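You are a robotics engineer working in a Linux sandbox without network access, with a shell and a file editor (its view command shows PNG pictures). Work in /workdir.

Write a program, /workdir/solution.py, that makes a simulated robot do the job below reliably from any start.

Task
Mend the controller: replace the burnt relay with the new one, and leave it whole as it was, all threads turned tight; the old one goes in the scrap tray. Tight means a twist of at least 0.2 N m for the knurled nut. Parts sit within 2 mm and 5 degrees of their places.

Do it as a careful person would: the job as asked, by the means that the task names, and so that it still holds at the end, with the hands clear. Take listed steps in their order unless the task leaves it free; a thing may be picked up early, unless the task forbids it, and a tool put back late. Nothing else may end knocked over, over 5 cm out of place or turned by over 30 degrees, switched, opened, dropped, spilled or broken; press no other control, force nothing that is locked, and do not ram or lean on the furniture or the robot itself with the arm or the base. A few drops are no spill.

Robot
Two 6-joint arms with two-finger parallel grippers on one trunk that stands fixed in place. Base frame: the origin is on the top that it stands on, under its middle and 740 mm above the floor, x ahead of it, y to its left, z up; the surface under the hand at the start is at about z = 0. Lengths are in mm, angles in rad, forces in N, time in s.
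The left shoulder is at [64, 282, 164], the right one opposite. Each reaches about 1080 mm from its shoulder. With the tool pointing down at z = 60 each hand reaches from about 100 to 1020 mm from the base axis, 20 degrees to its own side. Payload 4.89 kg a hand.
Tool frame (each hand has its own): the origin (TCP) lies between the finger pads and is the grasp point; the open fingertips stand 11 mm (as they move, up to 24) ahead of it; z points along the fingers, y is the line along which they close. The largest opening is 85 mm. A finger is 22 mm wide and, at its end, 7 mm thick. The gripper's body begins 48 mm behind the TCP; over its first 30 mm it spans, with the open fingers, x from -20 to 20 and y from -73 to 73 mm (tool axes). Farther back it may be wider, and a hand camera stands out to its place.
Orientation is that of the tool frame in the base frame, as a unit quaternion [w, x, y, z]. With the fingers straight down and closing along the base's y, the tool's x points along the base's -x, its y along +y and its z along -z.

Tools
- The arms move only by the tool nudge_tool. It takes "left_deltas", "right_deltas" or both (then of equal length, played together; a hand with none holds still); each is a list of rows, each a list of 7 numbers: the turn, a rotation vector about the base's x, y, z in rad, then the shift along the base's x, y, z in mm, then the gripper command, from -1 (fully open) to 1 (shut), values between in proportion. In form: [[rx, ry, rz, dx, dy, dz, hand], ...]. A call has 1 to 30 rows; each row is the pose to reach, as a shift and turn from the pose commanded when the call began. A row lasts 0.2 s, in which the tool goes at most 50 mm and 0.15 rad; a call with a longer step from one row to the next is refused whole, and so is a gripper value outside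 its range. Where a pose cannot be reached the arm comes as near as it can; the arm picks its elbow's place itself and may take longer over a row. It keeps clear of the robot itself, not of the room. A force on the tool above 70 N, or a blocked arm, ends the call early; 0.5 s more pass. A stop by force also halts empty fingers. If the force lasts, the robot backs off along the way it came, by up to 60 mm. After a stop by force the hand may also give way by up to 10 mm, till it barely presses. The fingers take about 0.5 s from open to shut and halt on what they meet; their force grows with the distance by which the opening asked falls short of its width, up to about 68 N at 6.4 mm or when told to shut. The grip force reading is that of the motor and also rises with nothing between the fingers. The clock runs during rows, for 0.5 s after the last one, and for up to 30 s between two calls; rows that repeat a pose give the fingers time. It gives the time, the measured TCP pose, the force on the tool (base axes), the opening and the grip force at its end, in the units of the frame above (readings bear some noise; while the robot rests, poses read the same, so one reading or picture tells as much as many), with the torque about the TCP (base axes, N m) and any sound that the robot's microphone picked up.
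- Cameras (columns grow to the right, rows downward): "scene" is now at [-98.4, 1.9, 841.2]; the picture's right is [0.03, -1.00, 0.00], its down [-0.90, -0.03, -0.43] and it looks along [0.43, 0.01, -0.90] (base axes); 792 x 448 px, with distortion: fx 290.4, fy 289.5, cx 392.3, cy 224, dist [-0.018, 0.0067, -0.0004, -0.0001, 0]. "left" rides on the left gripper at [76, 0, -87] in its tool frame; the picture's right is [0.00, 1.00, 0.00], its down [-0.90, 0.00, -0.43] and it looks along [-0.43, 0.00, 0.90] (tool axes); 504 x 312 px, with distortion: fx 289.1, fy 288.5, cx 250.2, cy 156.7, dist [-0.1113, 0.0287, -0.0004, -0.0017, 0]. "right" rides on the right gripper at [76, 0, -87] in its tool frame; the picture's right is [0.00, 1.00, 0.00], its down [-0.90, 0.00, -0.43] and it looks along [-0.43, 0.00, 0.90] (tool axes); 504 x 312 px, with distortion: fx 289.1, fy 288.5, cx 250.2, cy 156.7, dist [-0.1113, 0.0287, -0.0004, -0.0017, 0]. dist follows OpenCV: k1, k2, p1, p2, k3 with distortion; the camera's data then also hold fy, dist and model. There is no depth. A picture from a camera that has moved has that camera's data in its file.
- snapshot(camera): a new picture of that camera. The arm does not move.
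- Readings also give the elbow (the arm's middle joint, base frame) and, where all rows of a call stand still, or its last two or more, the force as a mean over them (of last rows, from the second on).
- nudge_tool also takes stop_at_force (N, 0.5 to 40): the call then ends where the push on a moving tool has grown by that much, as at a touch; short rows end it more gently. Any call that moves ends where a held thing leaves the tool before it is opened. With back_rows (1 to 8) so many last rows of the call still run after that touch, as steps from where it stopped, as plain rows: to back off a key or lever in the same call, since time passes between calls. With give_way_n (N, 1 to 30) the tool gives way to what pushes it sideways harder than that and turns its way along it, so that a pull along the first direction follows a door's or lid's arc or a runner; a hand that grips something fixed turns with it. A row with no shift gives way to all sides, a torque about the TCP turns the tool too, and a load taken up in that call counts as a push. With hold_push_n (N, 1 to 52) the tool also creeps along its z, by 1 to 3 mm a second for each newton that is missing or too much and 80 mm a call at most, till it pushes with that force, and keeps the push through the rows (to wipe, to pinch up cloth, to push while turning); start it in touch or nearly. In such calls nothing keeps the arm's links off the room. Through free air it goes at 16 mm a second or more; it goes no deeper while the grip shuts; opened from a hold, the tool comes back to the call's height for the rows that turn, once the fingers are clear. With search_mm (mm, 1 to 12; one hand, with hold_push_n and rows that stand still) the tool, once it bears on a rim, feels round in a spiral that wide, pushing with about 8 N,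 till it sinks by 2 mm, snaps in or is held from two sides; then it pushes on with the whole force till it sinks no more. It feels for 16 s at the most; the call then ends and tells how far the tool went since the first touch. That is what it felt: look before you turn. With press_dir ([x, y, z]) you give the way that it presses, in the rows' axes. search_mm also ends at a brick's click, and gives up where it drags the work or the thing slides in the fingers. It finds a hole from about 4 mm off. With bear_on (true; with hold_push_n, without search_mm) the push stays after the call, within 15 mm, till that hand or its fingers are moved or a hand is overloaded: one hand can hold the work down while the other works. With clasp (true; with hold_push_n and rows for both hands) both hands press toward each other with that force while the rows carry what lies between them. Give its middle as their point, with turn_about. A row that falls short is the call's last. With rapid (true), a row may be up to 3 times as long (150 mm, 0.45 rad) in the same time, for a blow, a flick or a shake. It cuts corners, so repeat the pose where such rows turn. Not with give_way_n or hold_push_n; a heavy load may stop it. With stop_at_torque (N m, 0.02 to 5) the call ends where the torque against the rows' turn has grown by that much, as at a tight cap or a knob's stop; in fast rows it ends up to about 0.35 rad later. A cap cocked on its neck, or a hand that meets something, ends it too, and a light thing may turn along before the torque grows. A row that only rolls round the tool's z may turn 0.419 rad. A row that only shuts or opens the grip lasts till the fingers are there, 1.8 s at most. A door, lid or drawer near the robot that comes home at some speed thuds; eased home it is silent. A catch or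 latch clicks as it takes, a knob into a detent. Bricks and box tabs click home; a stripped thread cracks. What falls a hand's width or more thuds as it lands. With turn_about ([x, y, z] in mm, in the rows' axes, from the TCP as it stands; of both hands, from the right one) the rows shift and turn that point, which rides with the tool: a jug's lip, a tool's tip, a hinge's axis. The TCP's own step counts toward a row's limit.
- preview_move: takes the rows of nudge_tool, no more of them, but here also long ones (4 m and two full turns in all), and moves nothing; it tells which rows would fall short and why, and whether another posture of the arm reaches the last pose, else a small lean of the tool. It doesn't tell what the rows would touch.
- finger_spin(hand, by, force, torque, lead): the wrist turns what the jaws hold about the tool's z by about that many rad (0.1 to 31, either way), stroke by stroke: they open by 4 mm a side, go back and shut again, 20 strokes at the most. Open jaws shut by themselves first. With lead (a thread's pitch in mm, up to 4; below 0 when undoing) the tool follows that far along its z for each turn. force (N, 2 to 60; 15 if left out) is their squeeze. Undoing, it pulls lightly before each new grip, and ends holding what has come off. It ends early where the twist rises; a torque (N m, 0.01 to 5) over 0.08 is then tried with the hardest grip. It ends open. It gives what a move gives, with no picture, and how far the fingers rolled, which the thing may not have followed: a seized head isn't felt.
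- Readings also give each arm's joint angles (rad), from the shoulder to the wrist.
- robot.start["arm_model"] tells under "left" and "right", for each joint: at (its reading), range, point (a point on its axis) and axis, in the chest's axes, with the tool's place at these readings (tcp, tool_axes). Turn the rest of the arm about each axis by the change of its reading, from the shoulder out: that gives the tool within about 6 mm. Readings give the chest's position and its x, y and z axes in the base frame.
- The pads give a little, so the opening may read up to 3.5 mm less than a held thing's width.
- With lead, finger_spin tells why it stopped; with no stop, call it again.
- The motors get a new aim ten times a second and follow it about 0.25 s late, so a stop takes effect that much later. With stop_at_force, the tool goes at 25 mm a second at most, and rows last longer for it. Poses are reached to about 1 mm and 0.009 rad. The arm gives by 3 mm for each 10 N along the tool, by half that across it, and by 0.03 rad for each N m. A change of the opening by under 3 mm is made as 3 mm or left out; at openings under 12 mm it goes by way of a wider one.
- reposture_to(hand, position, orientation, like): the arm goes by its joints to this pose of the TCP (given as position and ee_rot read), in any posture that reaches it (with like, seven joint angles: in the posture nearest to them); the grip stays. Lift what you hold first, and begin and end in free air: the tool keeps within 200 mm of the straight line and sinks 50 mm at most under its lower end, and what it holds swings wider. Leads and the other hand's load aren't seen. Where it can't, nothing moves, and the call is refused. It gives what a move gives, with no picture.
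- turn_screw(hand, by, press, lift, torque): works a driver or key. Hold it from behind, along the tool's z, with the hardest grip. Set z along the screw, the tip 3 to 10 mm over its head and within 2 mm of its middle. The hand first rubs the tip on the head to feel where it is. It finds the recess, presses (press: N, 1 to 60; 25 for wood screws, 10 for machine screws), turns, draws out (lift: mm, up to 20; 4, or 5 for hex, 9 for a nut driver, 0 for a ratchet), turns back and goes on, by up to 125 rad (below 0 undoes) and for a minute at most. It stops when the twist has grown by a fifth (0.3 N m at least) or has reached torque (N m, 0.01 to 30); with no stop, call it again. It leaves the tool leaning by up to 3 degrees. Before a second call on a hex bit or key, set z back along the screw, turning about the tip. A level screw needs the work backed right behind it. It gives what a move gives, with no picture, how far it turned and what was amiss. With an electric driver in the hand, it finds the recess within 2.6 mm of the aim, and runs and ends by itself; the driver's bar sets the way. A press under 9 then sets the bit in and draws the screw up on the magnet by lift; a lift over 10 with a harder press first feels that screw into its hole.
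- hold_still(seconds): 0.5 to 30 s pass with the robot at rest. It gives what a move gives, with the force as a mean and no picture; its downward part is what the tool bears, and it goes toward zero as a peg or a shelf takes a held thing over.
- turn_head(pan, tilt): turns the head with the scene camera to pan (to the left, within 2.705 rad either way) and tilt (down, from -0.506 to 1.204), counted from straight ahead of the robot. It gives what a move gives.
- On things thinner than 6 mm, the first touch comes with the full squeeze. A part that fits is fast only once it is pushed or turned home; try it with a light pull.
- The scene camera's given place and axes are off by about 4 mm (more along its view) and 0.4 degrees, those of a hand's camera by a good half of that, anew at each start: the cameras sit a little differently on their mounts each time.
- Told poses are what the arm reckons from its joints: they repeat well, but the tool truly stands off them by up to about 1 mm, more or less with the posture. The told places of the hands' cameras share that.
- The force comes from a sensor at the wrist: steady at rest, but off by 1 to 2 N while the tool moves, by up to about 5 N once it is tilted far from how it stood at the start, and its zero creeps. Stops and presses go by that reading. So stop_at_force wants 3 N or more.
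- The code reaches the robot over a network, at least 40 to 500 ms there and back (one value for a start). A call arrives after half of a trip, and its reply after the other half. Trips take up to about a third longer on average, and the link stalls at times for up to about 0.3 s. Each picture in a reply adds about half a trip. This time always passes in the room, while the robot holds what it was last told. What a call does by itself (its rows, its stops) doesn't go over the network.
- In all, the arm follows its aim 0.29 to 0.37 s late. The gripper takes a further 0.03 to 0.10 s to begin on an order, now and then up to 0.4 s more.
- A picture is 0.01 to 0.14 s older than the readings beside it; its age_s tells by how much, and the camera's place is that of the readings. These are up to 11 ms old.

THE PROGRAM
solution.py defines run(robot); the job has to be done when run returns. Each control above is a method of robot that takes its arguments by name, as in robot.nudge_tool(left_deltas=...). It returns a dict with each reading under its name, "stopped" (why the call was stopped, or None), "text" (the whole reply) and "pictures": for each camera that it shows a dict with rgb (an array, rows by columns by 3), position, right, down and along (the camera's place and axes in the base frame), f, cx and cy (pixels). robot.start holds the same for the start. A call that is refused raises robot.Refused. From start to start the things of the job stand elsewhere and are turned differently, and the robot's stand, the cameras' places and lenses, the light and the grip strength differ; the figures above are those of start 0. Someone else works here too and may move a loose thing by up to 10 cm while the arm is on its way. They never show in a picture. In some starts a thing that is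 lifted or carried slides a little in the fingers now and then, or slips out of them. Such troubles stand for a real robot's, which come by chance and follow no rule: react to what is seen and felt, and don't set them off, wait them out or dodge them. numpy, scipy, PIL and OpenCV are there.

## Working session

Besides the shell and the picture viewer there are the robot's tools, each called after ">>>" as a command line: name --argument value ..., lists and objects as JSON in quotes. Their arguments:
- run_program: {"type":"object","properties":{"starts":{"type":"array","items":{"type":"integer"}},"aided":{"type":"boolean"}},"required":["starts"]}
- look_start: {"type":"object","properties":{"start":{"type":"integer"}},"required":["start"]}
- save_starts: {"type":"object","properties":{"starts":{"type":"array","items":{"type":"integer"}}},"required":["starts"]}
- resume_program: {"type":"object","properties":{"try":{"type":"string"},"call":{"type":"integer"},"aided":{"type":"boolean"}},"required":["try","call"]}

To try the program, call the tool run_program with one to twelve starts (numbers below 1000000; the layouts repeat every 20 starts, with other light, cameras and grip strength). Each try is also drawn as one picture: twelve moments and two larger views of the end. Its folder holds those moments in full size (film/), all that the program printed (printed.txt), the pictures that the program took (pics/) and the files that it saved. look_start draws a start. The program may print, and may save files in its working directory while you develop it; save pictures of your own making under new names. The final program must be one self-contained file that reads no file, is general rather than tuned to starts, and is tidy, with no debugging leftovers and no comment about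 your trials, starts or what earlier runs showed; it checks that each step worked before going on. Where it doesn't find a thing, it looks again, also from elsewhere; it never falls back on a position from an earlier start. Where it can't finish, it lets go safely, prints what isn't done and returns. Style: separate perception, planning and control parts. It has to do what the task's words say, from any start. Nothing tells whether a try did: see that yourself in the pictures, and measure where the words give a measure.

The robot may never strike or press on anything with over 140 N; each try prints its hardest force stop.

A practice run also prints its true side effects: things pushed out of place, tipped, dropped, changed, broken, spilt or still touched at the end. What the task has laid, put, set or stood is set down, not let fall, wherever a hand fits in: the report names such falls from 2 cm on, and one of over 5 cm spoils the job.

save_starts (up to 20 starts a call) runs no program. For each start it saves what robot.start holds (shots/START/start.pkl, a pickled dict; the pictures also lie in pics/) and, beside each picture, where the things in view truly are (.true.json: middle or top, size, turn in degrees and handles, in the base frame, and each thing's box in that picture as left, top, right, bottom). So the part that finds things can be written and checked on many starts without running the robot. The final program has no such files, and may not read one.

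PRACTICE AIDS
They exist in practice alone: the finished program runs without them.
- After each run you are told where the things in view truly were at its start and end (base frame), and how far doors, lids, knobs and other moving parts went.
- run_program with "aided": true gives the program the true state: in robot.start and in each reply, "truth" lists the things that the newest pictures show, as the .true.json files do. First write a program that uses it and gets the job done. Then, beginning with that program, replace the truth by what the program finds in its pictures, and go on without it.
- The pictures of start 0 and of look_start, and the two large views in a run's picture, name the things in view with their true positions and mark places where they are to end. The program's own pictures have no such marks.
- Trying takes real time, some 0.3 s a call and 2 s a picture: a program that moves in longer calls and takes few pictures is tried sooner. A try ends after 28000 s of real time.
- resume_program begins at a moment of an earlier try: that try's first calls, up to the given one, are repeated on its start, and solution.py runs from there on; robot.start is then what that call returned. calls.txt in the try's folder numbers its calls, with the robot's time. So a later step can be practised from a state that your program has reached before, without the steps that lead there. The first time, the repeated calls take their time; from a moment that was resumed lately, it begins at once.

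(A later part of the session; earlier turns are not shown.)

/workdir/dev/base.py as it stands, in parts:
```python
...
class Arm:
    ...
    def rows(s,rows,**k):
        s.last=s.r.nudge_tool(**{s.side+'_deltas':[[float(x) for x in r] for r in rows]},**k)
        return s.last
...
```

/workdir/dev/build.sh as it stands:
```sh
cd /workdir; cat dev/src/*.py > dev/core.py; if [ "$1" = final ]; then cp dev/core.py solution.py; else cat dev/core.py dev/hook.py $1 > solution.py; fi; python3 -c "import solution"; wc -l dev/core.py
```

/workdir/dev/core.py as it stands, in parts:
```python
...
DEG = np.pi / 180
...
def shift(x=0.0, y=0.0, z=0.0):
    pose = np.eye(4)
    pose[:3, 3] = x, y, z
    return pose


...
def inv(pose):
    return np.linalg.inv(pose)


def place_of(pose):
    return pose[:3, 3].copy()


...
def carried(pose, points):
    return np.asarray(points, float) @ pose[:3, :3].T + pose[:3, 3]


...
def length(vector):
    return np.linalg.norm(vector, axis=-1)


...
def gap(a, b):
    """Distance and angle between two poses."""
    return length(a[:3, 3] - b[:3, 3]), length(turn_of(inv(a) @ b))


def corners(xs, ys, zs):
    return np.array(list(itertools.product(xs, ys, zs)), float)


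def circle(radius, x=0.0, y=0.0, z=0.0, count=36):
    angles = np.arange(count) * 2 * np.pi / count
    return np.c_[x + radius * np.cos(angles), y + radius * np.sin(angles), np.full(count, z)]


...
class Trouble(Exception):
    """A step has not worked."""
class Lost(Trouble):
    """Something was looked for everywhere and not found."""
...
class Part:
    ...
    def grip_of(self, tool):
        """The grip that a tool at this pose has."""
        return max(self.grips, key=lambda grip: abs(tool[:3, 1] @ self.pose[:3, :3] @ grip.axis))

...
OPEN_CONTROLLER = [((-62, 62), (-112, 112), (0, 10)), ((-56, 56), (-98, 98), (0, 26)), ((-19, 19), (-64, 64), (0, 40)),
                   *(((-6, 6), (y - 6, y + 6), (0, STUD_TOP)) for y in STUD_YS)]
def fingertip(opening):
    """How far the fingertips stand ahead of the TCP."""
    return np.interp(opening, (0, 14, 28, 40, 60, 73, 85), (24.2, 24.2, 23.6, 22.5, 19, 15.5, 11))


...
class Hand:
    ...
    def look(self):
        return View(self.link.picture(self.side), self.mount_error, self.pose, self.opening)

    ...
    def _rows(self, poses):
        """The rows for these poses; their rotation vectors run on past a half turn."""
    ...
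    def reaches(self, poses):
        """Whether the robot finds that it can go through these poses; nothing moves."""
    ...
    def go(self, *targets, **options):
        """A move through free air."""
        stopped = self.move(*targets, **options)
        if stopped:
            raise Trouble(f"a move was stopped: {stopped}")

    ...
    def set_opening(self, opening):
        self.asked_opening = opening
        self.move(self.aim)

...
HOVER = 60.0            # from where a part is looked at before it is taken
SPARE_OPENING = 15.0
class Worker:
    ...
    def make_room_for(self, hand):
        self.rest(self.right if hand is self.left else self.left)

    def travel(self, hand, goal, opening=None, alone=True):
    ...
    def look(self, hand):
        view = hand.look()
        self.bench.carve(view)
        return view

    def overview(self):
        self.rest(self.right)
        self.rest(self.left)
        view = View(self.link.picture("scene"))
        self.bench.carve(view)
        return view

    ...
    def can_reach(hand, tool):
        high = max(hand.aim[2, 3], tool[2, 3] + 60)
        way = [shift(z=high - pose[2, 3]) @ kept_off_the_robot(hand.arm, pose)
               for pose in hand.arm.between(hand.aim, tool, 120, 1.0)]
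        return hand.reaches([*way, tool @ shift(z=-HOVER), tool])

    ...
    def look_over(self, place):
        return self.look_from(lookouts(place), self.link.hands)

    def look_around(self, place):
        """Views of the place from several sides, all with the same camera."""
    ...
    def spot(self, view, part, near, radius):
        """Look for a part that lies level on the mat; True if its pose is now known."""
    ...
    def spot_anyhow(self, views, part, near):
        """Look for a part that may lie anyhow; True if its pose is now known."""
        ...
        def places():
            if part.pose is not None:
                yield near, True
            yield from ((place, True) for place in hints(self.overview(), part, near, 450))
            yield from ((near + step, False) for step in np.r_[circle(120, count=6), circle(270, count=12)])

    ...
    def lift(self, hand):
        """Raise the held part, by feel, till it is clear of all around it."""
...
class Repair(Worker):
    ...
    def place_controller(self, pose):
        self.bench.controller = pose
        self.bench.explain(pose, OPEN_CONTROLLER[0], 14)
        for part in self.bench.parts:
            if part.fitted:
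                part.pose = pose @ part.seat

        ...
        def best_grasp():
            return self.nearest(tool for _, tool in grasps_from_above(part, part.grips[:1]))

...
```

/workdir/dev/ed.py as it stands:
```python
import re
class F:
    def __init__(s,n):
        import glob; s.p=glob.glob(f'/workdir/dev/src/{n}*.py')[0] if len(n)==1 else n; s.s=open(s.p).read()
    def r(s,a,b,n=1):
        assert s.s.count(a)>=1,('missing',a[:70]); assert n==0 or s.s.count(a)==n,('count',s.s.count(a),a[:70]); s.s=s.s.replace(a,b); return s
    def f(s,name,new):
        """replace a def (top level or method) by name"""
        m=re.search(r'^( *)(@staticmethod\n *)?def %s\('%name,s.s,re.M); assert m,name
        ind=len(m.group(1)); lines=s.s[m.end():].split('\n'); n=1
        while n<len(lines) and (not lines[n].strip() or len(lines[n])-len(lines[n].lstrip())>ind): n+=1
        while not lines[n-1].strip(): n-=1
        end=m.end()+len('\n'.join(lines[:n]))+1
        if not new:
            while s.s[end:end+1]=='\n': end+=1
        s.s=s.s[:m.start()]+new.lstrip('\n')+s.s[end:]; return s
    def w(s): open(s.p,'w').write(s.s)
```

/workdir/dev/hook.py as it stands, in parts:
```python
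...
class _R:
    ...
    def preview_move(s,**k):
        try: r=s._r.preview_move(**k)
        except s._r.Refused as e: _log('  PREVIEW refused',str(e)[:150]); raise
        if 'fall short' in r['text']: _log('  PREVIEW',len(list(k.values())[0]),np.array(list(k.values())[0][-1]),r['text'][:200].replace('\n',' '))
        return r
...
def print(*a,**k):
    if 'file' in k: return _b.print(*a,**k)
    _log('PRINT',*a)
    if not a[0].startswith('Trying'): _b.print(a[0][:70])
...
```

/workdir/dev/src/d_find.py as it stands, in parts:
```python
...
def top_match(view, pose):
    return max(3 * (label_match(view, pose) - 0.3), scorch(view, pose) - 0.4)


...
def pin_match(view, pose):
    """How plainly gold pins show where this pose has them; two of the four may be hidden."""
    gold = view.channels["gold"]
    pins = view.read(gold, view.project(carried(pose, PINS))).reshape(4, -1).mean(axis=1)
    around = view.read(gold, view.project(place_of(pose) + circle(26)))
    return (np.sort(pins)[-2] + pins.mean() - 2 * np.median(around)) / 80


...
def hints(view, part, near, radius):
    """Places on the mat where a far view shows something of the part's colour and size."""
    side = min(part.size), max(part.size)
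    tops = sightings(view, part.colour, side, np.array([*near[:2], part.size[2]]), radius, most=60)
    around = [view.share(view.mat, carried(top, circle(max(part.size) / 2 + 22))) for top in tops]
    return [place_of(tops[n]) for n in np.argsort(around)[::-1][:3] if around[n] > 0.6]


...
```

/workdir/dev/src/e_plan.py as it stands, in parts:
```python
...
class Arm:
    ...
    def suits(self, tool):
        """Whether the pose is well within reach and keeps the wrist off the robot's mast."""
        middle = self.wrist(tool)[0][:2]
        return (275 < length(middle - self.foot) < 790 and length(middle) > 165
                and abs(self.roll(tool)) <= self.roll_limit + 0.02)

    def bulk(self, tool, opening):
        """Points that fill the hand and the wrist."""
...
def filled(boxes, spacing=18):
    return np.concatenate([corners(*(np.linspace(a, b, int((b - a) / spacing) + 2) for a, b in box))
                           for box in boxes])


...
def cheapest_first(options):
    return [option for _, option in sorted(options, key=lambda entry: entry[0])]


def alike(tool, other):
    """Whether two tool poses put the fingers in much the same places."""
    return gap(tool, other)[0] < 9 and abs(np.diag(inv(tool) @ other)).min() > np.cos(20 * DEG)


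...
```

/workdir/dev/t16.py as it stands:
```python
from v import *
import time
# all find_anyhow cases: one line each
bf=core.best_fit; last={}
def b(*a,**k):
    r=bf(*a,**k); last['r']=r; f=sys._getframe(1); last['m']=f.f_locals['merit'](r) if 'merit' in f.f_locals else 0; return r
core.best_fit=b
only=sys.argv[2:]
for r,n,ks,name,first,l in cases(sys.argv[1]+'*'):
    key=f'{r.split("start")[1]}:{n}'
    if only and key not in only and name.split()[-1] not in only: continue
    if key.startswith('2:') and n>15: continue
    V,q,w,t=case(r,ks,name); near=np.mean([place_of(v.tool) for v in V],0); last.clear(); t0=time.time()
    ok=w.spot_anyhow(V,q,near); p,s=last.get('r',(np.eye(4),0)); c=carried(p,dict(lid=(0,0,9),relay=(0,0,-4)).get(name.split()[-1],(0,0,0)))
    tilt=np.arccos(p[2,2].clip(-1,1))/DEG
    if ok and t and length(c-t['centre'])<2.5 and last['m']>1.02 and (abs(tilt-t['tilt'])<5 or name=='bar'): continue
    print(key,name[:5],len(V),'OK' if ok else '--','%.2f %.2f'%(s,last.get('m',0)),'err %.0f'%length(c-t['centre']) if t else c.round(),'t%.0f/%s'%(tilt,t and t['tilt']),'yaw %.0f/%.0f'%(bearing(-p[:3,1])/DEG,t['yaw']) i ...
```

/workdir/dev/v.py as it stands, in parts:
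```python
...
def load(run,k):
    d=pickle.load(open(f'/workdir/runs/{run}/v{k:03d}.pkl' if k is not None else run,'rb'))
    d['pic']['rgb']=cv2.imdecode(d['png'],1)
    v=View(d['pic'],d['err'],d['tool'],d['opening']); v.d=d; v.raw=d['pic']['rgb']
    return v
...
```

```bash
cd /workdir/dev && cat > e16.py <<'EOF'
from ed import F
F('b').f('lowest','''
    def lowest(self, pose):
        points = corners(*self.box()) if self.legs else np.concatenate([outline.points for outline in self.shell])
        return carried(pose, points)[:, 2].min()
''').r('''    def lowest(self''','''    def opening_for(self, tool):
        return self.grip_of(tool).width + (10 if self.fallen else 15)

    def lowest(self''').r('''    walls = [((x, x), (-62, 62), (-11, 11)) for x in (-47, 47)] + [((-48, 48), (y, y), (-11, 11)) for y in (-61, 61)]
''','''    walls = [((x, x + 3), (-62, 62), (-11, 11)) for x in (-48, 45)]
    walls += [((-48, 48), (y, y + 3), (-11, 11)) for y in (-62, 59)]
''').w()
F('d').r('''            return likely + np.sort([pin_match(view, twin) for view in views])[-2:].mean()
''','''            signs = [pin_match(view, twin) + max(top_match(view, twin), 0) * (twin[2, 2] > 0.5) for view in views]
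            return likely + np.sort(signs)[-2:].mean()
''').w()
F('e').r('''    def heights(self, without=None):''','''    def _solids(self, without):
        solids = [] if self.controller is None else [(self.controller, box) for box in OPEN_CONTROLLER]
        return solids + [(part.pose, box) for part in self.parts if part is not without and part.pose is not None
                         for box in part.bulk or [part.box()]]

    def heights(self, without=None):''').r('''        solids = [(part.pose, box) for part in self.parts if part is not without and part.pose is not None
                  for box in part.bulk or [part.box()]]
        if self.controller is not None:
            solids += [(self.controller, box) for box in OPEN_CONTROLLER]
        for pose, box in solids:
''','''        for pose, box in self._solids(without):
''').r('''    def open_at(self''','''    def crowding(self, points, without):
        """How deep the points reach into the sides of known things, or nearer to them than 2 mm."""
        depth = -2.0
        for pose, box in self._solids(without):
            local, (low, high) = carried(inv(pose), points), np.transpose(box)
            depth = max(depth, np.minimum(local - low, high - local).min(axis=1).max())
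        return depth + 2

    def open_at(self''').r('''HAND_BODY = filled(''','''def finger_ends(tool, opening):
    half, tip = opening / 2, fingertip(opening)
    return carried(tool, filled([((-11, 11), (y, y + 8), (tip - 30, tip)) for y in (half, -half - 8)], 7))


def off_the_mat(tool, opening):
    """The tool, raised as far as its fingers need to clear the mat."""
    return shift(z=max(1 - finger_ends(tool, opening)[:, 2].min(), 0)) @ tool


HAND_BODY = filled(''').r('''        grasps += [(np.hypot(cost, later) + 5 * abs(x), tool @ shift(x=x)) for x in (0, 6, -6)]
''','''        for x in (0, 6, -6):
            wanted = tool @ shift(x=x)
            grasp = off_the_mat(wanted, part.opening_for(tool))
            grasps.append((np.hypot(cost, later) + 5 * abs(x) + 25 * gap(grasp, wanted)[0], grasp))
''').w()
F('g').r('SPARE_OPENING = 15.0\n','RELEASE_GAP = 12.0\n').f('choose','''
    def choose(self, hand, options, part=None, leeway=12):
        """Of tool poses with costs, the best that the hand can take up, touching nothing but the part."""
        heights = self.bench.heights(part)
        rated = []
        for cost, tool in options:
            opening = hand.load_width + RELEASE_GAP if hand.load else part.opening_for(tool) if part else 85
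            intrusion = self.bench.intrusion(heights, hand.arm.bulk(tool, opening), 2)
            if intrusion < leeway and hand.arm.suits(tool):
                if intrusion:
                    cost += 15 * intrusion + 60 * self.bench.crowding(finger_ends(tool, opening), part)
                roll = hand.arm.roll(tool)
                cost += 15 * abs(roll - hand.arm.roll(hand.aim)) + 60 * (abs(roll) > 2.6)
                rated.append((cost + 150 * sum(alike(tool, other) for other in self.botched), tool))
        if rated:
            self.make_room_for(hand)
        return next((tool for tool in cheapest_first(rated)[:12] if self.can_reach(hand, tool)), None)
''').f('search','''
    def look_for(self, part, place, closely, leads):
        """True if the part shows near the place. Otherwise other places worth a look are added to `leads`."""
        view = None if closely and part.fallen else self.look_over(place)
        if view and not part.fallen and self.spot(view, part, place, 170):
            return True
        views = self.look_around(place) if closely and part.grips else []
        if views and self.spot_anyhow(views, part, place) or any(self.spot(v, part, place, 40) for v in views):
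            return True
        for view in filter(None, [view, *views]):
            leads += filter(self.bench.open_at, hints(view, part, place, 220)[:1])
        return False

    def search(self, part):
        """Look at the last known place, then where the head sees a hint, then all over the bench."""
        near = place_of(self.bench.controller if part.pose is None else part.pose)
        visited, leads = [], []

        def found_at(places):
            while places and len(visited) < 12:
                place = places.pop(0)
                if all(length(place[:2] - other[:2]) > 35 for other in visited):
                    visited.append(place)
                    if self.look_for(part, place, True, leads):
                        return True
            return False

        if part.pose is not None and found_at([near]):
            return
        if found_at(hints(self.overview(), part, near, 450) + leads):
            return
        for step in np.r_[circle(120, count=6), circle(270, count=12)]:
            if self.look_for(part, near + step, False, leads) or found_at(leads):
                return
        raise Lost(f"the {part.name} cannot be found")
''').f('pick','''
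    def pick(self, hand, part, grasps, leeway=12):
        """Take a loose part after a fresh look at it; False if none of the grasps fits."""
        tool, searched = self.choose(hand, grasps(part), part, leeway), False
        for _ in range(6):
            if tool is None:
                return False
            self.travel(hand, tool @ shift(z=-HOVER), part.opening_for(tool))
            if not part.fallen:
                if not self.spot(self.look(hand), part, place_of(part.pose), 130) and not searched:
                    searched = True
                    self.search(part)
                if part.fallen:
                    raise Trouble(f"the {part.name} does not lie level")
                tool = self.choose(hand, grasps(part), part, leeway)
            if tool is not None and np.less(gap(tool @ shift(z=-HOVER), hand.aim), (20, 20 * DEG)).all():
                self.grasp(hand, part, tool)
                self.lift(hand)
                return True
        raise Trouble(f"the {part.name} does not stay where it was seen")
''').r('if gap(hand.pose, tool)[0] > 5:','if gap(hand.pose, tool)[0] > 6:').r('hand.set_opening(hand.load_width + 12)','hand.set_opening(hand.load_width + RELEASE_GAP)').r('''        tool = pose @ inv(hand.load_pose)
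        hand.go(shift(z=hand.aim''','''        tool = off_the_mat(pose @ inv(hand.load_pose), hand.load_width)
        hand.go(shift(z=hand.aim''').r('hand.load_width + SPARE_OPENING','hand.load_width + RELEASE_GAP').w()
F('h').r("part.grips[0].width + SPARE_OPENING","part.opening_for(best_grasp())").w()
EOF
python3 e16.py; bash build.sh; python3 t16.py 025 relay 6:0 6:1 2:0 2:13 | grep -v -e "--"; grep -n "nut does not come" -B3 ../runs/025_start2/log.txt | head -0; grep -n -E "DROP|STEP" ../runs/025_start2/log.txt | tail -12 | cut -c1-120; head -3 ../runs/025_start2/calls.txt
```

```text
1923 dev/core.py
2:13 nut 4 OK 0.89 1.02 err 1 t177/180  d113
3:1 burnt 4 OK 0.94 1.15 [ 218. -220.   17.] t178/None  
3:9 burnt 3 OK 0.94 1.23 [ 218. -219.   17.] t179/None  
6:9 burnt 4 OK 0.84 1.03 err 4 t91/0  d18
200:STEP take_off 320.4 cpu 18
211:DROP lid travel<set_aside<take_off [338.9 -71.7 121.9] rel [  18.  -131.9  121.9]
427:STEP take_off 558.4 cpu 97
437:DROP bar travel<set_aside<take_off [309.8  48.6 102.6] rel [-10.5 -11.5 102.6]
462:STEP scrap_burnt_relay 602.6 cpu 104
498:STEP plug_in_new_relay 667.3 cpu 105
559:STEP put_back 734.6 cpu 106
582:STEP put_back 758.7 cpu 107
605:STEP screw_on 786.9 cpu 108
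617:DROP nut travel<start_nut<screw_on [320.6 131.9 114.1] rel [  0.4  71.7 114.1]
739:STEP screw_on 980.2 cpu 116
749:DROP nut travel<start_nut<screw_on [376.9 -72.9  99.1] rel [  55.8 -133.3   99.1]
1 3.8 s nudge_tool
2 6.2 s nudge_tool
3 6.3 s snapshot
```

```bash
cd /workdir/dev && cat > mkres.py <<'EOF'
# usage: mkres.py RUN K STEP_INDEX [N_STEPS]
import sys,pickle,base64,zlib,os
run,k,step=sys.argv[1],int(sys.argv[2]),int(sys.argv[3]); n=int(sys.argv[4]) if len(sys.argv)>4 else 99
d=pickle.load(open(f'/workdir/runs/{run}/v{k:03d}.pkl','rb'))
calls=[l.split() for l in open(f'/workdir/runs/{run}/calls.txt')]; print('call',[c for c in calls if c[-1]=='snapshot'][k-1],d['who'],d['load'])
blob=base64.b64encode(zlib.compress(pickle.dumps({q:d[q] for q in('parts','controller','map','err')})))
open('/workdir/dev/res.py','w').write(f'''
import base64 as _b64, zlib as _z
_steps0=Repair.steps
def _steps(s):
    d=_pk.loads(_z.decompress(_b64.b64decode({blob!r})))
    s.bench.unknown=cv2.imdecode(d['map'],-1).astype(float); s.place_controller(d['controller']); s.left.mount_error=d['err']
    s.burnt=s.relays[1]; s.new.seat=s.burnt.seat; s.busy={{s.left}}
    P=s.bench.parts if len(d['parts'])==9 else [*s.nuts,s.lid,s.bar,s.tray,s.burnt,s.new]
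    for p,(n,pose,fi,fa) in zip(P,d['parts']): p.pose,p.fitted,p.fallen=pose,fi and n!='tray',fa
    return _steps0(s)[{step}:{step+n}]
Repair.steps=_steps
''')
os.system('bash /workdir/dev/build.sh dev/res.py')
EOF
awk 'NR>749 && /^P v/{print NR,$0; n++} n==1{exit}' ../runs/025_start2/log.txt; grep -n -E "^P v|DROP" ../runs/025_start6/log.txt | grep -A1 DROP | head -3; grep -n -E "^P v|DROP" ../runs/025_start7/log.txt | grep -A1 "DROP new"
```

```text
755 P v098 left look<look<look_from
172:DROP nut travel<set_aside<take_off_nut [339.3  40.1 104.9] rel [ 69.1 -71.1 104.9]
190:P v020 left look<look<look_from
--
366:DROP new relay travel<insert<plug_in_new_relay [338.5 218.2 123. ] rel [ 18.  107.9 123. ]
372:P v047 left look<look<look_from
```

```bash
cd /workdir/dev && python3 mkres.py 025_start2 98 12
```

```text
1923 dev/core.py
call ['685', '998.4', 's', 'snapshot'] look<look<look_from None
```

>>> resume_program --try "025_start2" --call 685 --aided true

```text
start 2: the program crashed; ended at 999 s after 0 calls; force stops 0; side effects: none; picture: runs/026_start2/film.png
truly, at the start (base frame, mm): finned lid middle [320.0, 60.0, 56.0], turned -90.0 degrees; new relay middle [226.0, 230.0, 14.0], turned -178.0 degrees; knurled nut middle [320.0, 132.0, 78.0], turned -90.0 degrees; knurled nut middle [320.0, -12.0, 78.0], turned -90.0 degrees; scrap tray top [438.0, 114.0, 4.0], turned 98.0 degrees; leaflet middle [616.0, 19.0, 133.0], turned -92.0 degrees; parts bin middle [640.0, -305.0, 35.0], turned -91.0 degrees; heat sink middle [610.0, -306.0, 14.0], turned -91.0 degrees; heat sink middle [669.0, -305.0, 14.0], turned -92.0 degrees; capacitor middle [595.0, -428.0, 23.0], turned -88.0 degrees; capacitor middle [638.0, -429.0, 23.0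], turned -87.0 degrees; parts bin middle [640.0, -450.0, 35.0], turned -88.0 degrees; capacitor middle [597.0, -474.0, 23.0], turned -90.0 degrees; capacitor middle [640.0, -474.0, 23.0], turned -88.0 degrees; scrap tray middle [438.0, 114.0, 11.0], turned 98.0 degrees
truly, at the end (base frame, mm): finned lid middle [320.0, 60.0, 55.0], turned 90.0 degrees; knurled nut middle [320.0, 132.0, 78.0], turned 5.0 degrees; knurled nut middle [285.0, -140.0, 7.0], turned -69.0 degrees; burnt relay middle [439.0, 114.0, 21.0], turned -90.0 degrees; scrap tray top [438.0, 114.0, 4.0], turned 98.0 degrees; controller base middle [320.0, 60.0, 44.0], turned -90.0 degrees; scrap tray middle [438.0, 114.0, 11.0], turned 98.0 degrees; leaflet middle [616.0, 19.0, 133.0], turned -92.0 degrees; capacitor middle [597.0, -474.0, 23.0], turned -90.0 degrees; heat sink middle [610.0, -306.0, 14.0], turned -91.0 degrees; capacitor middle [595.0, -428.0, 23.0], turned -88.0 degrees; capacitor middle [640.0, -474.0, 23.0], turned -88.0 degrees; parts bin middle [640.0, -305.0, 35.0], turned -91.0 degrees; capacitor middle [638.0, -429.0, 23.0], turned -87.0 degrees; parts bin middle [640.0, -450.0, 35.0], turned -88.0 degrees; heat sink middle [669.0, -305.0, 14.0], turned -92.0 degrees
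Traceback (most recent call last):
  File "solution.py", line 1992, in run
    _S['f']=open('log.txt','w'); _run0(_R(robot)); _log('END',_S['job'].link.reply['time'])
                                 ~~~~~^^^^^^^^^^^
  File "solution.py", line 1913, in run
    repair = Repair(robot)
  File "solution.py", line 1463, in __init__
    self.bench.carve(View(robot.start["pictures"]["scene"]))
                          ~~~~~~~~~~~~~~~~~~~~~~~^^^^^^^^^
KeyError: 'scene'
```

```bash
cd /workdir/dev && python3 - <<'EOF'
from ed import F
F('mkres.py').r("Repair.steps=_steps\n","Repair.steps=_steps\n_i0=Repair.__init__\ndef _i(s,robot):\n    robot.start['pictures']=robot.snapshot(camera='scene')['pictures']; _i0(s,robot)\nRepair.__init__=_i\n").w()
EOF
python3 mkres.py 025_start2 98 12
```

```text
1923 dev/core.py
call ['685', '998.4', 's', 'snapshot'] look<look<look_from None
```

>>> resume_program --try "025_start2" --call 685 --aided true

```text
start 2: the program ran to its end; ended at 1277 s after 168 calls; force stops 0; side effects: none; picture: runs/027_start2/film.png
truly, at the start (base frame, mm): finned lid middle [320.0, 60.0, 56.0], turned -90.0 degrees; new relay middle [226.0, 230.0, 14.0], turned -178.0 degrees; knurled nut middle [320.0, 132.0, 78.0], turned -90.0 degrees; knurled nut middle [320.0, -12.0, 78.0], turned -90.0 degrees; scrap tray top [438.0, 114.0, 4.0], turned 98.0 degrees; leaflet middle [616.0, 19.0, 133.0], turned -92.0 degrees; parts bin middle [640.0, -305.0, 35.0], turned -91.0 degrees; heat sink middle [610.0, -306.0, 14.0], turned -91.0 degrees; heat sink middle [669.0, -305.0, 14.0], turned -92.0 degrees; capacitor middle [595.0, -428.0, 23.0], turned -88.0 degrees; capacitor middle [638.0, -429.0, 23.0], turned -87.0 degrees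; parts bin middle [640.0, -450.0, 35.0], turned -88.0 degrees; capacitor middle [597.0, -474.0, 23.0], turned -90.0 degrees; capacitor middle [640.0, -474.0, 23.0], turned -88.0 degrees; scrap tray middle [438.0, 114.0, 11.0], turned 98.0 degrees
truly, at the end (base frame, mm): finned lid middle [320.0, 60.0, 55.0], turned 90.0 degrees; knurled nut middle [320.0, 132.0, 78.0], turned 5.0 degrees; knurled nut middle [320.0, -12.0, 78.0], turned -89.0 degrees; burnt relay middle [439.0, 114.0, 21.0], turned -90.0 degrees; scrap tray top [438.0, 114.0, 4.0], turned 98.0 degrees; capacitor middle [597.0, -474.0, 23.0], turned -90.0 degrees; capacitor middle [595.0, -428.0, 23.0], turned -88.0 degrees; capacitor middle [640.0, -474.0, 23.0], turned -88.0 degrees; capacitor middle [638.0, -429.0, 23.0], turned -87.0 degrees; parts bin middle [640.0, -450.0, 35.0], turned -88.0 degrees; heat sink middle [610.0, -306.0, 14.0], turned -91.0 degrees; parts bin middle [640.0, -305.0, 35.0], turned -91.0 degrees
The relay is replaced and the controller is closed and tight.
```

```bash
cd /workdir && grep -E "find|TROUBLE|PREVIEW|T knurled|close_on|set_down|STEP" runs/027_start2/log.txt | grep -v "^P v" | sed -E 's/ +/ /g; s/\[ /[/g; s/ \]/]/g; s/stopped in row.*/TOUCH/' | cut -c1-130 | head -50
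```

```text
STEP screw_on 998.4 cpu 1
 T knurled nut [320.0, 132.0, 78.0] 5.0 0 [71.0, 85.0]
 T knurled nut [285.0, -140.0, 7.0] -69.0 180 [0.0, 14.0]
 find_anyhow nut None
 find nut None
 find nut None
 find nut None
 find nut None
 find_anyhow nut [285. -140.1 7.6] r[-176.5 -34.1 1.1] tilt 179
 PREVIEW 4 [0.8 -0.1 -0.5 -0.3 9.1 -164.6 -1.] left hand would fall short: row 3, 4 (row 3: the arm would meet the other arm; shor
 PREVIEW 4 [0.8 -0.2 -0.7 -2.3 10.2 -164.6 -1.] left hand would fall short: row 2, 3, 4 (row 2: the arm would meet the other arm; 
 PREVIEW 4 [0.7 -0.3 -1. -4. 11.8 -164.7 -1.] left hand would fall short: row 2, 3, 4 (row 2: the arm would meet the other arm; sh
 PREVIEW 4 [0.7 -0.4 -1.2 -5.1 13.8 -164.7 -1.] left hand would fall short: row 2, 3, 4 (row 2: the arm would meet the other arm; 
TROUBLE a pose was out of reach
 find_anyhow nut [285.1 -140.2 7.5] r[171.6 54.3 -1.5] tilt 179
 PREVIEW 4 [0.8 -0.1 -0.5 -4.7 6.9 -164.6 -1.] left hand would fall short: row 3, 4 (row 3: the arm would meet the other arm; shor
 PREVIEW 4 [0.8 -0.2 -0.7 -6.7 8.1 -164.7 -1.] left hand would fall short: row 2, 3, 4 (row 2: the arm would meet the other arm; s
 PREVIEW 4 [0.7 -0.3 -1. -8.3 9.8 -164.8 -1.] left hand would fall short: row 2, 3, 4 (row 2: the arm would meet the other arm; sh
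 PREVIEW 4 [0.7 -0.4 -1.2 -9.4 11.8 -164.8 -1.] left hand would fall short: row 2, 3, 4 (row 2: the arm would meet the other arm; 
TROUBLE a pose was out of reach
 find_anyhow nut [285. -140.3 7.5] r[-179.5 -13.6 0.5] tilt 180
 PREVIEW 4 [0.8 -0.1 -0.4 -4.4 6.8 -164.8 -1.] left hand would fall short: row 3, 4 (row 3: the arm would meet the other arm; shor
 PREVIEW 4 [0.8 -0.2 -0.7 -6.4 7.8 -164.8 -1.] left hand would fall short: row 2, 3, 4 (row 2: the arm would meet the other arm; s
 PREVIEW 4 [0.7 -0.3 -0.9 -8.1 9.4 -164.8 -1.] left hand would fall short: row 2, 3, 4 (row 2: the arm would meet the other arm; s
 PREVIEW 4 [0.7 -0.4 -1.2 -9.3 11.4 -164.8 -1.] left hand would fall short: row 2, 3, 4 (row 2: the arm would meet the other arm; 
TROUBLE a pose was out of reach
 find_anyhow nut [285.1 -140.2 7.5] r[-166.1 -68.3 0.8] tilt 179
 PREVIEW 4 [0.8 -0.2 -0.6 -5.5 7.4 -164.6 -1.] left hand would fall short: row 2, 3, 4 (row 2: the arm would meet the other arm; s
 PREVIEW 4 [0.7 -0.3 -0.8 -7.3 8.7 -164.6 -1.] left hand would fall short: row 2, 3, 4 (row 2: the arm would meet the other arm; s
 PREVIEW 4 [0.7 -0.4 -1.1 -8.8 10.5 -164.7 -1.] left hand would fall short: row 2, 3, 4 (row 2: the arm would meet the other arm; 
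 PREVIEW 4 [0.7 -0.5 -1.3 -9.7 12.7 -164.7 -1.] left hand would fall short: row 2, 3, 4 (row 2: the arm would meet the other arm; 
C 1132.0 set_opening<close_on<grasp l [292.5 -135.4 25.4] e [-0.2 0.7 0.1] F [1.3 -0.3 0.3] w 25.7 
 T knurled nut [284.0, -140.0, 7.0] -69.0 180 [0.0, 14.0]
 find_gripped nut [-5.7 -0.1 19.5] d[0.4 -0.1 0.4]
 T knurled nut [330.0, -200.0, 35.0] 144.0 90 [20.0, 50.0]
 find_carried nut d[-0.1 0. -0.1] dr[-0. -0. -0.] at [330. -199.2 35.]
C 1141.2 set_down<set_aside<recover l [340.4 -184.6 44.4] e [-0.1 0.9 -0.1] F [1.3 -0.9 0.] w 25.7 
C 1142.6 feel<lower_onto<set_down l [340.3 -185.1 30.3] e [-0.2 0.4 -0.1] F [1.3 -0.8 -0.2] w 25.7 
C 1144.7 feel<lower_onto<set_down l [340.4 -184.7 24.6] e [0. 0. 0.] F [1.3 -1. 0.7] w 25.7 TOUCH
C 1145.8 set_opening<release<set_down l [340.4 -184.7 24.6] e [0. 0. 0.] F [1.2 -1.1 0.1] w 37.8 
C 1147.5 settle<release<set_down l [365.6 -150.1 66.1] e [0.1 -0.5 -0.2] F [1.6 -1.3 -0.9] w 37.8 
 T knurled nut [342.0, -182.0, 7.0] 153.0 0 [0.0, 14.0]
 find_anyhow nut [342.3 -182.4 6.6] r[-1.8 1.1 15.9] tilt 2
 find nut [342.3 -182.3 7.] r[0. 0. 0.1]
C 1174.0 set_opening<close_on<grasp l [342.5 -182.5 25.2] e [0.2 -0.2 -0.5] F [-0.2 -0.7 0.6] w 26.1 
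 find_gripped nut [-0.3 0.1 18.2] d[-0.2 0.1 0.]
 T knurled nut [321.0, -12.0, 99.0] -175.0 0 [92.0, 107.0]
 find_carried nut d[0. -0. 0.5] dr[0. 0. 0.] at [320.6 -12.1 99.]
 T knurled nut [320.0, -12.0, 78.0] -89.0 0 [71.0, 85.0]
STEP inspect 1267.6 cpu 36
```

```bash
cd /workdir && W=330 dev/L 027_start2 "TROUBLE a pose" 1 4 1; dev/L 027_start2 "find_anyhow nut None" 12 0 1 | grep "^C"; dev/L 027_start2 "close_on<grasp" 5 0 1
```

```text
 PREVIEW 4 [0.7 -0.4 -1.2 -5.1 13.8 -164.7 -1.] left hand would fall short: row 2, 3, 4 (row 2: the arm would meet the other arm; short by 5.0 mm and 0.559 rad; no clear posture reaches the last pose from here; it does with the tool turned by [-0.1
TROUBLE a pose was out of reach
C 1048.7 travel<pick<take l [256.7 -151.2 190.] e [0. 0. 0.] F [0. -0.4 -0.2] w 35.1 left hand out of reach, approached as far as the arm can: row 9 (row 9: the arm would meet the other arm; short by 4.0 mm and 0.15
PRINT Trying again: a pose was out of reach.
C 1053.8 travel<look_around<look_for l [292.2 -128.5 189.7] e [0.3 0.4 -0.3] F [-0.2 -0.8 0.2] w 84.6 
C 1055.2 travel<look_around<look_for l [293.8 -127. 190.] e [0.2 0.8 0.] F [-0.5 -0.9 0.1] w 84.6 
C 1003.3 travel<look_around<look_for l [373.8 -55.4 190.2] e [0.3 0.5 0.2] F [0.7 -1.2 -0.6] w 85.0 
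C 1007.3 travel<look_around<look_for l [360.2 -71.6 189.5] e [0.3 0.5 -0.5] F [0.3 -0.6 0.2] w 85.0 
C 1011.4 travel<look_around<look_for l [376.5 -85.6 189.8] e [0.4 0.1 -0.2] F [-0.5 -0.9 0.] w 85.0 
 PREVIEW 4 [0.7 -0.4 -1.1 -8.8 10.5 -164.7 -1.] left hand would fall short: row 2, 3, 4 (row 2: the arm would meet the other arm; short by 5.0 mm and 0.541 rad; no clear 
 PREVIEW 4 [0.7 -0.5 -1.3 -9.7 12.7 -164.7 -1.] left hand would fall short: row 2, 3, 4 (row 2: the arm would meet the other arm; short by 5.0 mm and 0.541 rad; no clear 
C 1127.1 travel<pick<take l [329.1 -115.4 68.4] e [0.1 0.3 -0.1] F [0.8 -1. 0.2] w 35.5 
C 1128.5 settle<grasp<pick l [315.9 -123.1 52.7] e [0.2 0.1 0.] F [1.2 -0.5 0.] w 35.5 
C 1130.8 feel<grasp<pick l [292.4 -135.4 25.3] e [-0.3 0.7 -0.] F [1.3 -0.7 0.] w 35.5 
C 1132.0 set_opening<close_on<grasp l [292.5 -135.4 25.4] e [-0.2 0.7 0.1] F [1.3 -0.3 0.3] w 25.7 
```

```bash
cd /workdir/dev && cat > e17.py <<'EOF'
from ed import F
F('g').r('''        self.botched = []                           # grasps that have not worked
''','''        self.chosen = None                          # the tool pose picked last
        self.botched = []                           # those after which something went wrong
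''').f('travel','''
    def route(self, hand, goal):
        width = max(hand.opening, hand.asked_opening)
        return self.bench.route(hand.arm, hand.aim, goal, width, hand.load, hand.load_pose)

    def travel(self, hand, goal, opening=None, alone=True):
        if alone:
            self.make_room_for(hand)
        if opening is not None:
            hand.asked_opening = opening
        self.busy.add(hand)
        hand.go(*self.route(hand, goal), speed=120 if hand.load else 220, rest=1)
''').r('''        return next((tool for tool in cheapest_first(rated)[:12] if self.can_reach(hand, tool)), None)
''','''        for tool in cheapest_first(rated)[:12]:
            if self.can_reach(hand, tool):
                self.chosen = tool
                return tool
        return None
''').f('can_reach','''
    def can_reach(self, hand, tool):
        """Whether the arm can come to the pose and draw back from it."""
        back = tool @ shift(z=-HOVER)
        return hand.reaches([*self.route(hand, shift(z=OVER_PLACE) @ tool if hand.load else back), tool, back])
''').r('RELEASE_GAP = 12.0\n','OVER_PLACE = 22.0       # from where it is lowered by feel\nRELEASE_GAP = 12.0\n').r('shift(z=22) @ tool','shift(z=OVER_PLACE) @ tool').f('botch','''
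    @staticmethod
    def botch(part, what):
        """The trouble to raise for a failed grasp; a loose part is then looked for afresh."""
        part.fallen = not part.fitted
        return Trouble(f"{what} the {part.name}")
''').r('self.botch(part, tool, ','self.botch(part, ').r('self.botch(part, hand.aim, ','self.botch(part, ').r('self.botch(part, start, ','self.botch(part, ').r('''draw them clear of the work."""
''','''draw them clear of the work."""
        if self.chosen is not None:
            self.botched.append(self.chosen)
''').w()
F('h').r('shift(z=25) @ tool','shift(z=OVER_PLACE) @ tool').w()
F('f').r('''        try:
            reply = self.link.robot.preview_move(**{f"{self.side}_deltas": self._rows(route[1:][-30:])})
''','''        rows = self._rows(route[1:])
        while len(rows) > 30:
            del rows[1:-3:3]
        try:
            reply = self.link.robot.preview_move(**{f"{self.side}_deltas": rows})
''').w()
EOF
python3 e17.py; bash build.sh; awk 'length>120{print FILENAME": "FNR}' src/*.py
```

```text
1933 dev/core.py
```

>>> run_program --starts '[21,23,28,29,31,33]' --aided true

```text
start 21: the program ran to its end; ended at 743 s after 410 calls; force stops 0; side effects: none; picture: runs/028_start21/film.png
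truly, at the start (base frame, mm): finned lid middle [270.0, 60.0, 56.0], turned -90.0 degrees; new relay middle [393.0, -4.0, 14.0], turned 10.0 degrees; knurled nut middle [270.0, 132.0, 78.0], turned -90.0 degrees; knurled nut middle [270.0, -12.0, 78.0], turned -90.0 degrees; scrap tray top [298.0, -183.0, 4.0], turned -66.0 degrees; heat sink middle [560.0, -306.0, 14.0], turned -91.0 degrees; parts bin middle [590.0, -305.0, 35.0], turned -91.0 degrees; leaflet middle [547.0, 73.0, 133.0], turned -88.0 degrees; heat sink middle [619.0, -305.0, 14.0], turned -92.0 degrees; capacitor middle [545.0, -428.0, 23.0], turned -88.0 degrees; capacitor middle [588.0, -429.0, 23.0], turned -87.0 degrees; scrap tray middle [298.0, -183.0, 11.0], turned -66.0 degrees; parts bin middle [590.0, -450.0, 35.0], turned -88.0 degrees; capacitor middle [547.0, -474.0, 23.0], turned -90.0 degrees; capacitor middle [590.0, -474.0, 23.0], turned -88.0 degrees
truly, at the end (base frame, mm): finned lid middle [270.0, 60.0, 55.0], turned -90.0 degrees; knurled nut middle [270.0, 132.0, 78.0], turned 137.0 degrees; knurled nut middle [270.0, -12.0, 78.0], turned -155.0 degrees; burnt relay middle [299.0, -181.0, 21.0], turned -89.0 degrees; scrap tray top [298.0, -183.0, 4.0], turned -66.0 degrees; capacitor middle [547.0, -474.0, 23.0], turned -90.0 degrees; capacitor middle [545.0, -428.0, 23.0], turned -88.0 degrees; capacitor middle [590.0, -474.0, 23.0], turned -88.0 degrees; parts bin middle [590.0, -450.0, 35.0], turned -88.0 degrees; capacitor middle [588.0, -429.0, 23.0], turned -87.0 degrees; heat sink middle [560.0, -306.0, 14.0], turned -91.0 degrees; parts bin middle [590.0, -305.0, 35.0], turned -91.0 degrees; heat sink middle [619.0, -305.0, 14.0], turned -92.0 degrees
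The relay is replaced and the controller is closed and tight.

start 23: the program ran to its end; ended at 887 s after 440 calls; force stops 0; side effects: none; picture: runs/028_start23/film.png
truly, at the start (base frame, mm): finned lid middle [320.0, 110.0, 56.0], turned -90.0 degrees; new relay middle [428.0, 80.0, 14.0], turned -179.0 degrees; knurled nut middle [320.0, 182.0, 78.0], turned -90.0 degrees; knurled nut middle [320.0, 38.0, 78.0], turned -90.0 degrees; scrap tray top [392.0, -162.0, 4.0], turned -115.0 degrees; heat sink middle [610.0, -256.0, 14.0], turned -91.0 degrees; parts bin middle [640.0, -255.0, 35.0], turned -91.0 degrees; scrap tray middle [392.0, -162.0, 11.0], turned -115.0 degrees; heat sink middle [669.0, -255.0, 14.0], turned -92.0 degrees; capacitor middle [595.0, -378.0, 23.0], turned -88.0 degrees; leaflet middle [596.0, 182.0, 133.0], turned -85.0 degrees; capacitor middle [638.0, -379.0, 23.0], turned -87.0 degrees; parts bin middle [640.0, -400.0, 35.0], turned -88.0 degrees; capacitor middle [597.0, -424.0, 23.0], turned -90.0 degrees; capacitor middle [640.0, -424.0, 23.0], turned -88.0 degrees; controller base middle [320.0, 110.0, 44.0], turned -90.0 degrees
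truly, at the end (base frame, mm): finned lid middle [320.0, 110.0, 55.0], turned -90.0 degrees; knurled nut middle [320.0, 182.0, 78.0], turned 66.0 degrees; knurled nut middle [320.0, 38.0, 78.0], turned -24.0 degrees; burnt relay middle [391.0, -161.0, 21.0], turned -90.0 degrees; scrap tray top [392.0, -162.0, 4.0], turned -115.0 degrees; capacitor middle [597.0, -424.0, 23.0], turned -90.0 degrees; capacitor middle [595.0, -378.0, 23.0], turned -88.0 degrees; capacitor middle [640.0, -424.0, 23.0], turned -88.0 degrees; parts bin middle [640.0, -400.0, 35.0], turned -88.0 degrees; capacitor middle [638.0, -379.0, 23.0], turned -87.0 degrees
The relay is replaced and the controller is closed and tight.

start 28: the program ran to its end; ended at 506 s after 245 calls; force stops 0; side effects: pressed on cu bench with the arm or base; picture: runs/028_start28/film.png
truly, at the start (base frame, mm): finned lid middle [270.0, 60.0, 56.0], turned -90.0 degrees; new relay middle [373.0, 333.0, 14.0], turned -141.0 degrees; knurled nut middle [270.0, 132.0, 78.0], turned -90.0 degrees; knurled nut middle [270.0, -12.0, 78.0], turned -90.0 degrees; scrap tray top [250.0, -171.0, 4.0], turned -99.0 degrees; leaflet middle [546.0, -6.0, 133.0], turned -92.0 degrees; parts bin middle [590.0, -305.0, 35.0], turned -91.0 degrees; heat sink middle [560.0, -306.0, 14.0], turned -91.0 degrees; heat sink middle [619.0, -305.0, 14.0], turned -92.0 degrees; capacitor middle [545.0, -428.0, 23.0], turned -88.0 degrees; capacitor middle [588.0, -428.0, 23.0], turned -87.0 degrees; parts bin middle [590.0, -450.0, 35.0], turned -88.0 degrees; capacitor middle [547.0, -474.0, 23.0], turned -90.0 degrees; scrap tray middle [250.0, -171.0, 11.0], turned -99.0 degrees; capacitor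 middle [590.0, -473.0, 23.0], turned -88.0 degrees
truly, at the end (base frame, mm): hold-down bar middle [170.0, 120.0, 5.0], turned -90.0 degrees; finned lid middle [490.0, 340.0, 34.0], turned -90.0 degrees; timer relay middle [270.0, 104.0, 41.0], turned -90.0 degrees; new relay middle [487.0, 497.0, 14.0], turned -140.0 degrees; pump relay middle [270.0, 16.0, 41.0], turned -90.0 degrees; knurled nut middle [389.0, 180.0, 7.0], turned 149.0 degrees; knurled nut middle [389.0, 100.0, 7.0], turned -27.0 degrees; burnt relay middle [250.0, -169.0, 21.0], turned -90.0 degrees; scrap tray top [250.0, -171.0, 4.0], turned -99.0 degrees; capacitor middle [547.0, -474.0, 23.0], turned -90.0 degrees; capacitor middle [545.0, -428.0, 23.0], turned -88.0 degrees; capacitor middle [590.0, -473.0, 23.0], turned -88.0 degrees; capacitor middle [588.0, -428.0, 23.0], turned -87.0 degrees; parts bin middle [590.0, -450.0, 35.0], turned -88.0 degrees; heat sink middle [560.0, -306.0, 14.0], turned -91.0 degrees; parts bin middle [590.0, -305.0, 35.0], turned -91.0 degrees
Giving up: a move was stopped: stopped in row 30 (left hand): the arm

start 29: the program ran to its end; ended at 491 s after 235 calls; force stops 0; side effects: none; picture: runs/028_start29/film.png
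truly, at the start (base frame, mm): finned lid middle [270.0, 60.0, 56.0], turned -90.0 degrees; new relay middle [329.0, 314.0, 14.0], turned -130.0 degrees; knurled nut middle [270.0, 132.0, 78.0], turned -90.0 degrees; knurled nut middle [270.0, -12.0, 78.0], turned -90.0 degrees; scrap tray top [336.0, -135.0, 4.0], turned -87.0 degrees; leaflet middle [578.0, 159.0, 133.0], turned -86.0 degrees; parts bin middle [590.0, -305.0, 35.0], turned -91.0 degrees; heat sink middle [560.0, -306.0, 14.0], turned -91.0 degrees; heat sink middle [619.0, -305.0, 14.0], turned -92.0 degrees; scrap tray middle [336.0, -135.0, 11.0], turned -87.0 degrees; capacitor middle [545.0, -428.0, 23.0], turned -88.0 degrees; capacitor middle [588.0, -428.0, 23.0], turned -87.0 degrees; controller base middle [270.0, 60.0, 44.0], turned -90.0 degrees
truly, at the end (base frame, mm): hold-down bar middle [451.0, -139.0, 5.0], turned -90.0 degrees; finned lid middle [390.0, 460.0, 34.0], turned -120.0 degrees; timer relay middle [270.0, 104.0, 41.0], turned -90.0 degrees; new relay middle [528.0, 479.0, 14.0], turned -132.0 degrees; pump relay middle [270.0, 16.0, 41.0], turned -90.0 degrees; knurled nut middle [390.0, 140.0, 7.0], turned 61.0 degrees; knurled nut middle [410.0, -1.0, 7.0], turned 64.0 degrees; burnt relay middle [336.0, -134.0, 21.0], turned -90.0 degrees; scrap tray top [336.0, -135.0, 4.0], turned -87.0 degrees; capacitor middle [547.0, -474.0, 23.0], turned -90.0 degrees; capacitor middle [545.0, -428.0, 23.0], turned -88.0 degrees; capacitor middle [590.0, -473.0, 23.0], turned -88.0 degrees; capacitor middle [588.0, -428.0, 23.0], turned -87.0 degrees; parts bin middle [590.0, -450.0, 35.0], turned -88.0 degrees; heat sink middle [560.0, -306.0, 14.0], turned -91.0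 degrees; parts bin middle [590.0, -305.0, 35.0], turned -91.0 degrees
Giving up: a move was stopped: stopped in row 30 (left hand): the arm

start 31: the program ran to its end; ended at 817 s after 408 calls; force stops 0; side effects: none; picture: runs/028_start31/film.png
truly, at the start (base frame, mm): finned lid middle [320.0, 110.0, 56.0], turned -90.0 degrees; new relay middle [416.0, 361.0, 14.0], turned -138.0 degrees; knurled nut middle [320.0, 182.0, 78.0], turned -90.0 degrees; knurled nut middle [320.0, 38.0, 78.0], turned -90.0 degrees; scrap tray top [447.0, -108.0, 4.0], turned -90.0 degrees; leaflet middle [610.0, 200.0, 133.0], turned -85.0 degrees; parts bin middle [640.0, -255.0, 35.0], turned -91.0 degrees; heat sink middle [610.0, -256.0, 14.0], turned -91.0 degrees; heat sink middle [669.0, -255.0, 14.0], turned -92.0 degrees; scrap tray middle [447.0, -108.0, 11.0], turned -90.0 degrees; capacitor middle [595.0, -378.0, 23.0], turned -88.0 degrees; capacitor middle [638.0, -379.0, 23.0], turned -87.0 degrees; parts bin middle [640.0, -400.0, 35.0], turned -88.0 degrees; capacitor middle [597.0, -424.0, 23.0], turned -90.0 degrees; capacitor middle [640.0, -424.0, 23.0], turned -88.0 degrees; controller base middle [320.0, 110.0, 44.0], turned -90.0 degrees
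truly, at the end (base frame, mm): finned lid middle [320.0, 109.0, 55.0], turned -90.0 degrees; knurled nut middle [320.0, 182.0, 78.0], turned 60.0 degrees; knurled nut middle [320.0, 38.0, 78.0], turned -40.0 degrees; burnt relay middle [446.0, -106.0, 21.0], turned -90.0 degrees; scrap tray top [447.0, -108.0, 4.0], turned -90.0 degrees; capacitor middle [597.0, -424.0, 23.0], turned -90.0 degrees; capacitor middle [595.0, -378.0, 23.0], turned -88.0 degrees; capacitor middle [640.0, -424.0, 23.0], turned -88.0 degrees; parts bin middle [640.0, -400.0, 35.0], turned -88.0 degrees; capacitor middle [638.0, -379.0, 23.0], turned -87.0 degrees
The relay is replaced and the controller is closed and tight.

start 33: the program ran to its end; ended at 995 s after 450 calls; force stops 0; side effects: none; picture: runs/028_start33/film.png
truly, at the start (base frame, mm): finned lid middle [320.0, 110.0, 56.0], turned -90.0 degrees; new relay middle [412.0, 199.0, 14.0], turned 143.0 degrees; knurled nut middle [320.0, 182.0, 78.0], turned -90.0 degrees; knurled nut middle [320.0, 38.0, 78.0], turned -90.0 degrees; scrap tray top [344.0, -120.0, 4.0], turned -75.0 degrees; leaflet middle [597.0, 206.0, 133.0], turned -82.0 degrees; heat sink middle [610.0, -256.0, 14.0], turned -91.0 degrees; parts bin middle [640.0, -255.0, 35.0], turned -91.0 degrees; heat sink middle [669.0, -255.0, 14.0], turned -92.0 degrees; scrap tray middle [344.0, -120.0, 11.0], turned -75.0 degrees; controller base middle [320.0, 110.0, 44.0], turned -90.0 degrees; capacitor middle [595.0, -378.0, 23.0], turned -88.0 degrees; capacitor middle [638.0, -379.0, 23.0], turned -87.0 degrees; parts bin middle [640.0, -400.0, 35.0], turned -88.0 degrees; capacitor middle [597.0, -424.0, 23.0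], turned -90.0 degrees
truly, at the end (base frame, mm): finned lid middle [320.0, 109.0, 55.0], turned -90.0 degrees; knurled nut middle [320.0, 182.0, 78.0], turned -103.0 degrees; knurled nut middle [320.0, 38.0, 78.0], turned -34.0 degrees; burnt relay middle [346.0, -120.0, 21.0], turned -89.0 degrees; scrap tray top [344.0, -120.0, 4.0], turned -75.0 degrees; capacitor middle [597.0, -424.0, 23.0], turned -90.0 degrees; capacitor middle [595.0, -378.0, 23.0], turned -88.0 degrees; capacitor middle [640.0, -424.0, 23.0], turned -88.0 degrees; parts bin middle [640.0, -400.0, 35.0], turned -88.0 degrees; capacitor middle [638.0, -379.0, 23.0], turned -87.0 degrees; leaflet middle [597.0, 206.0, 133.0], turned -82.0 degrees
The relay is replaced and the controller is closed and tight.
```

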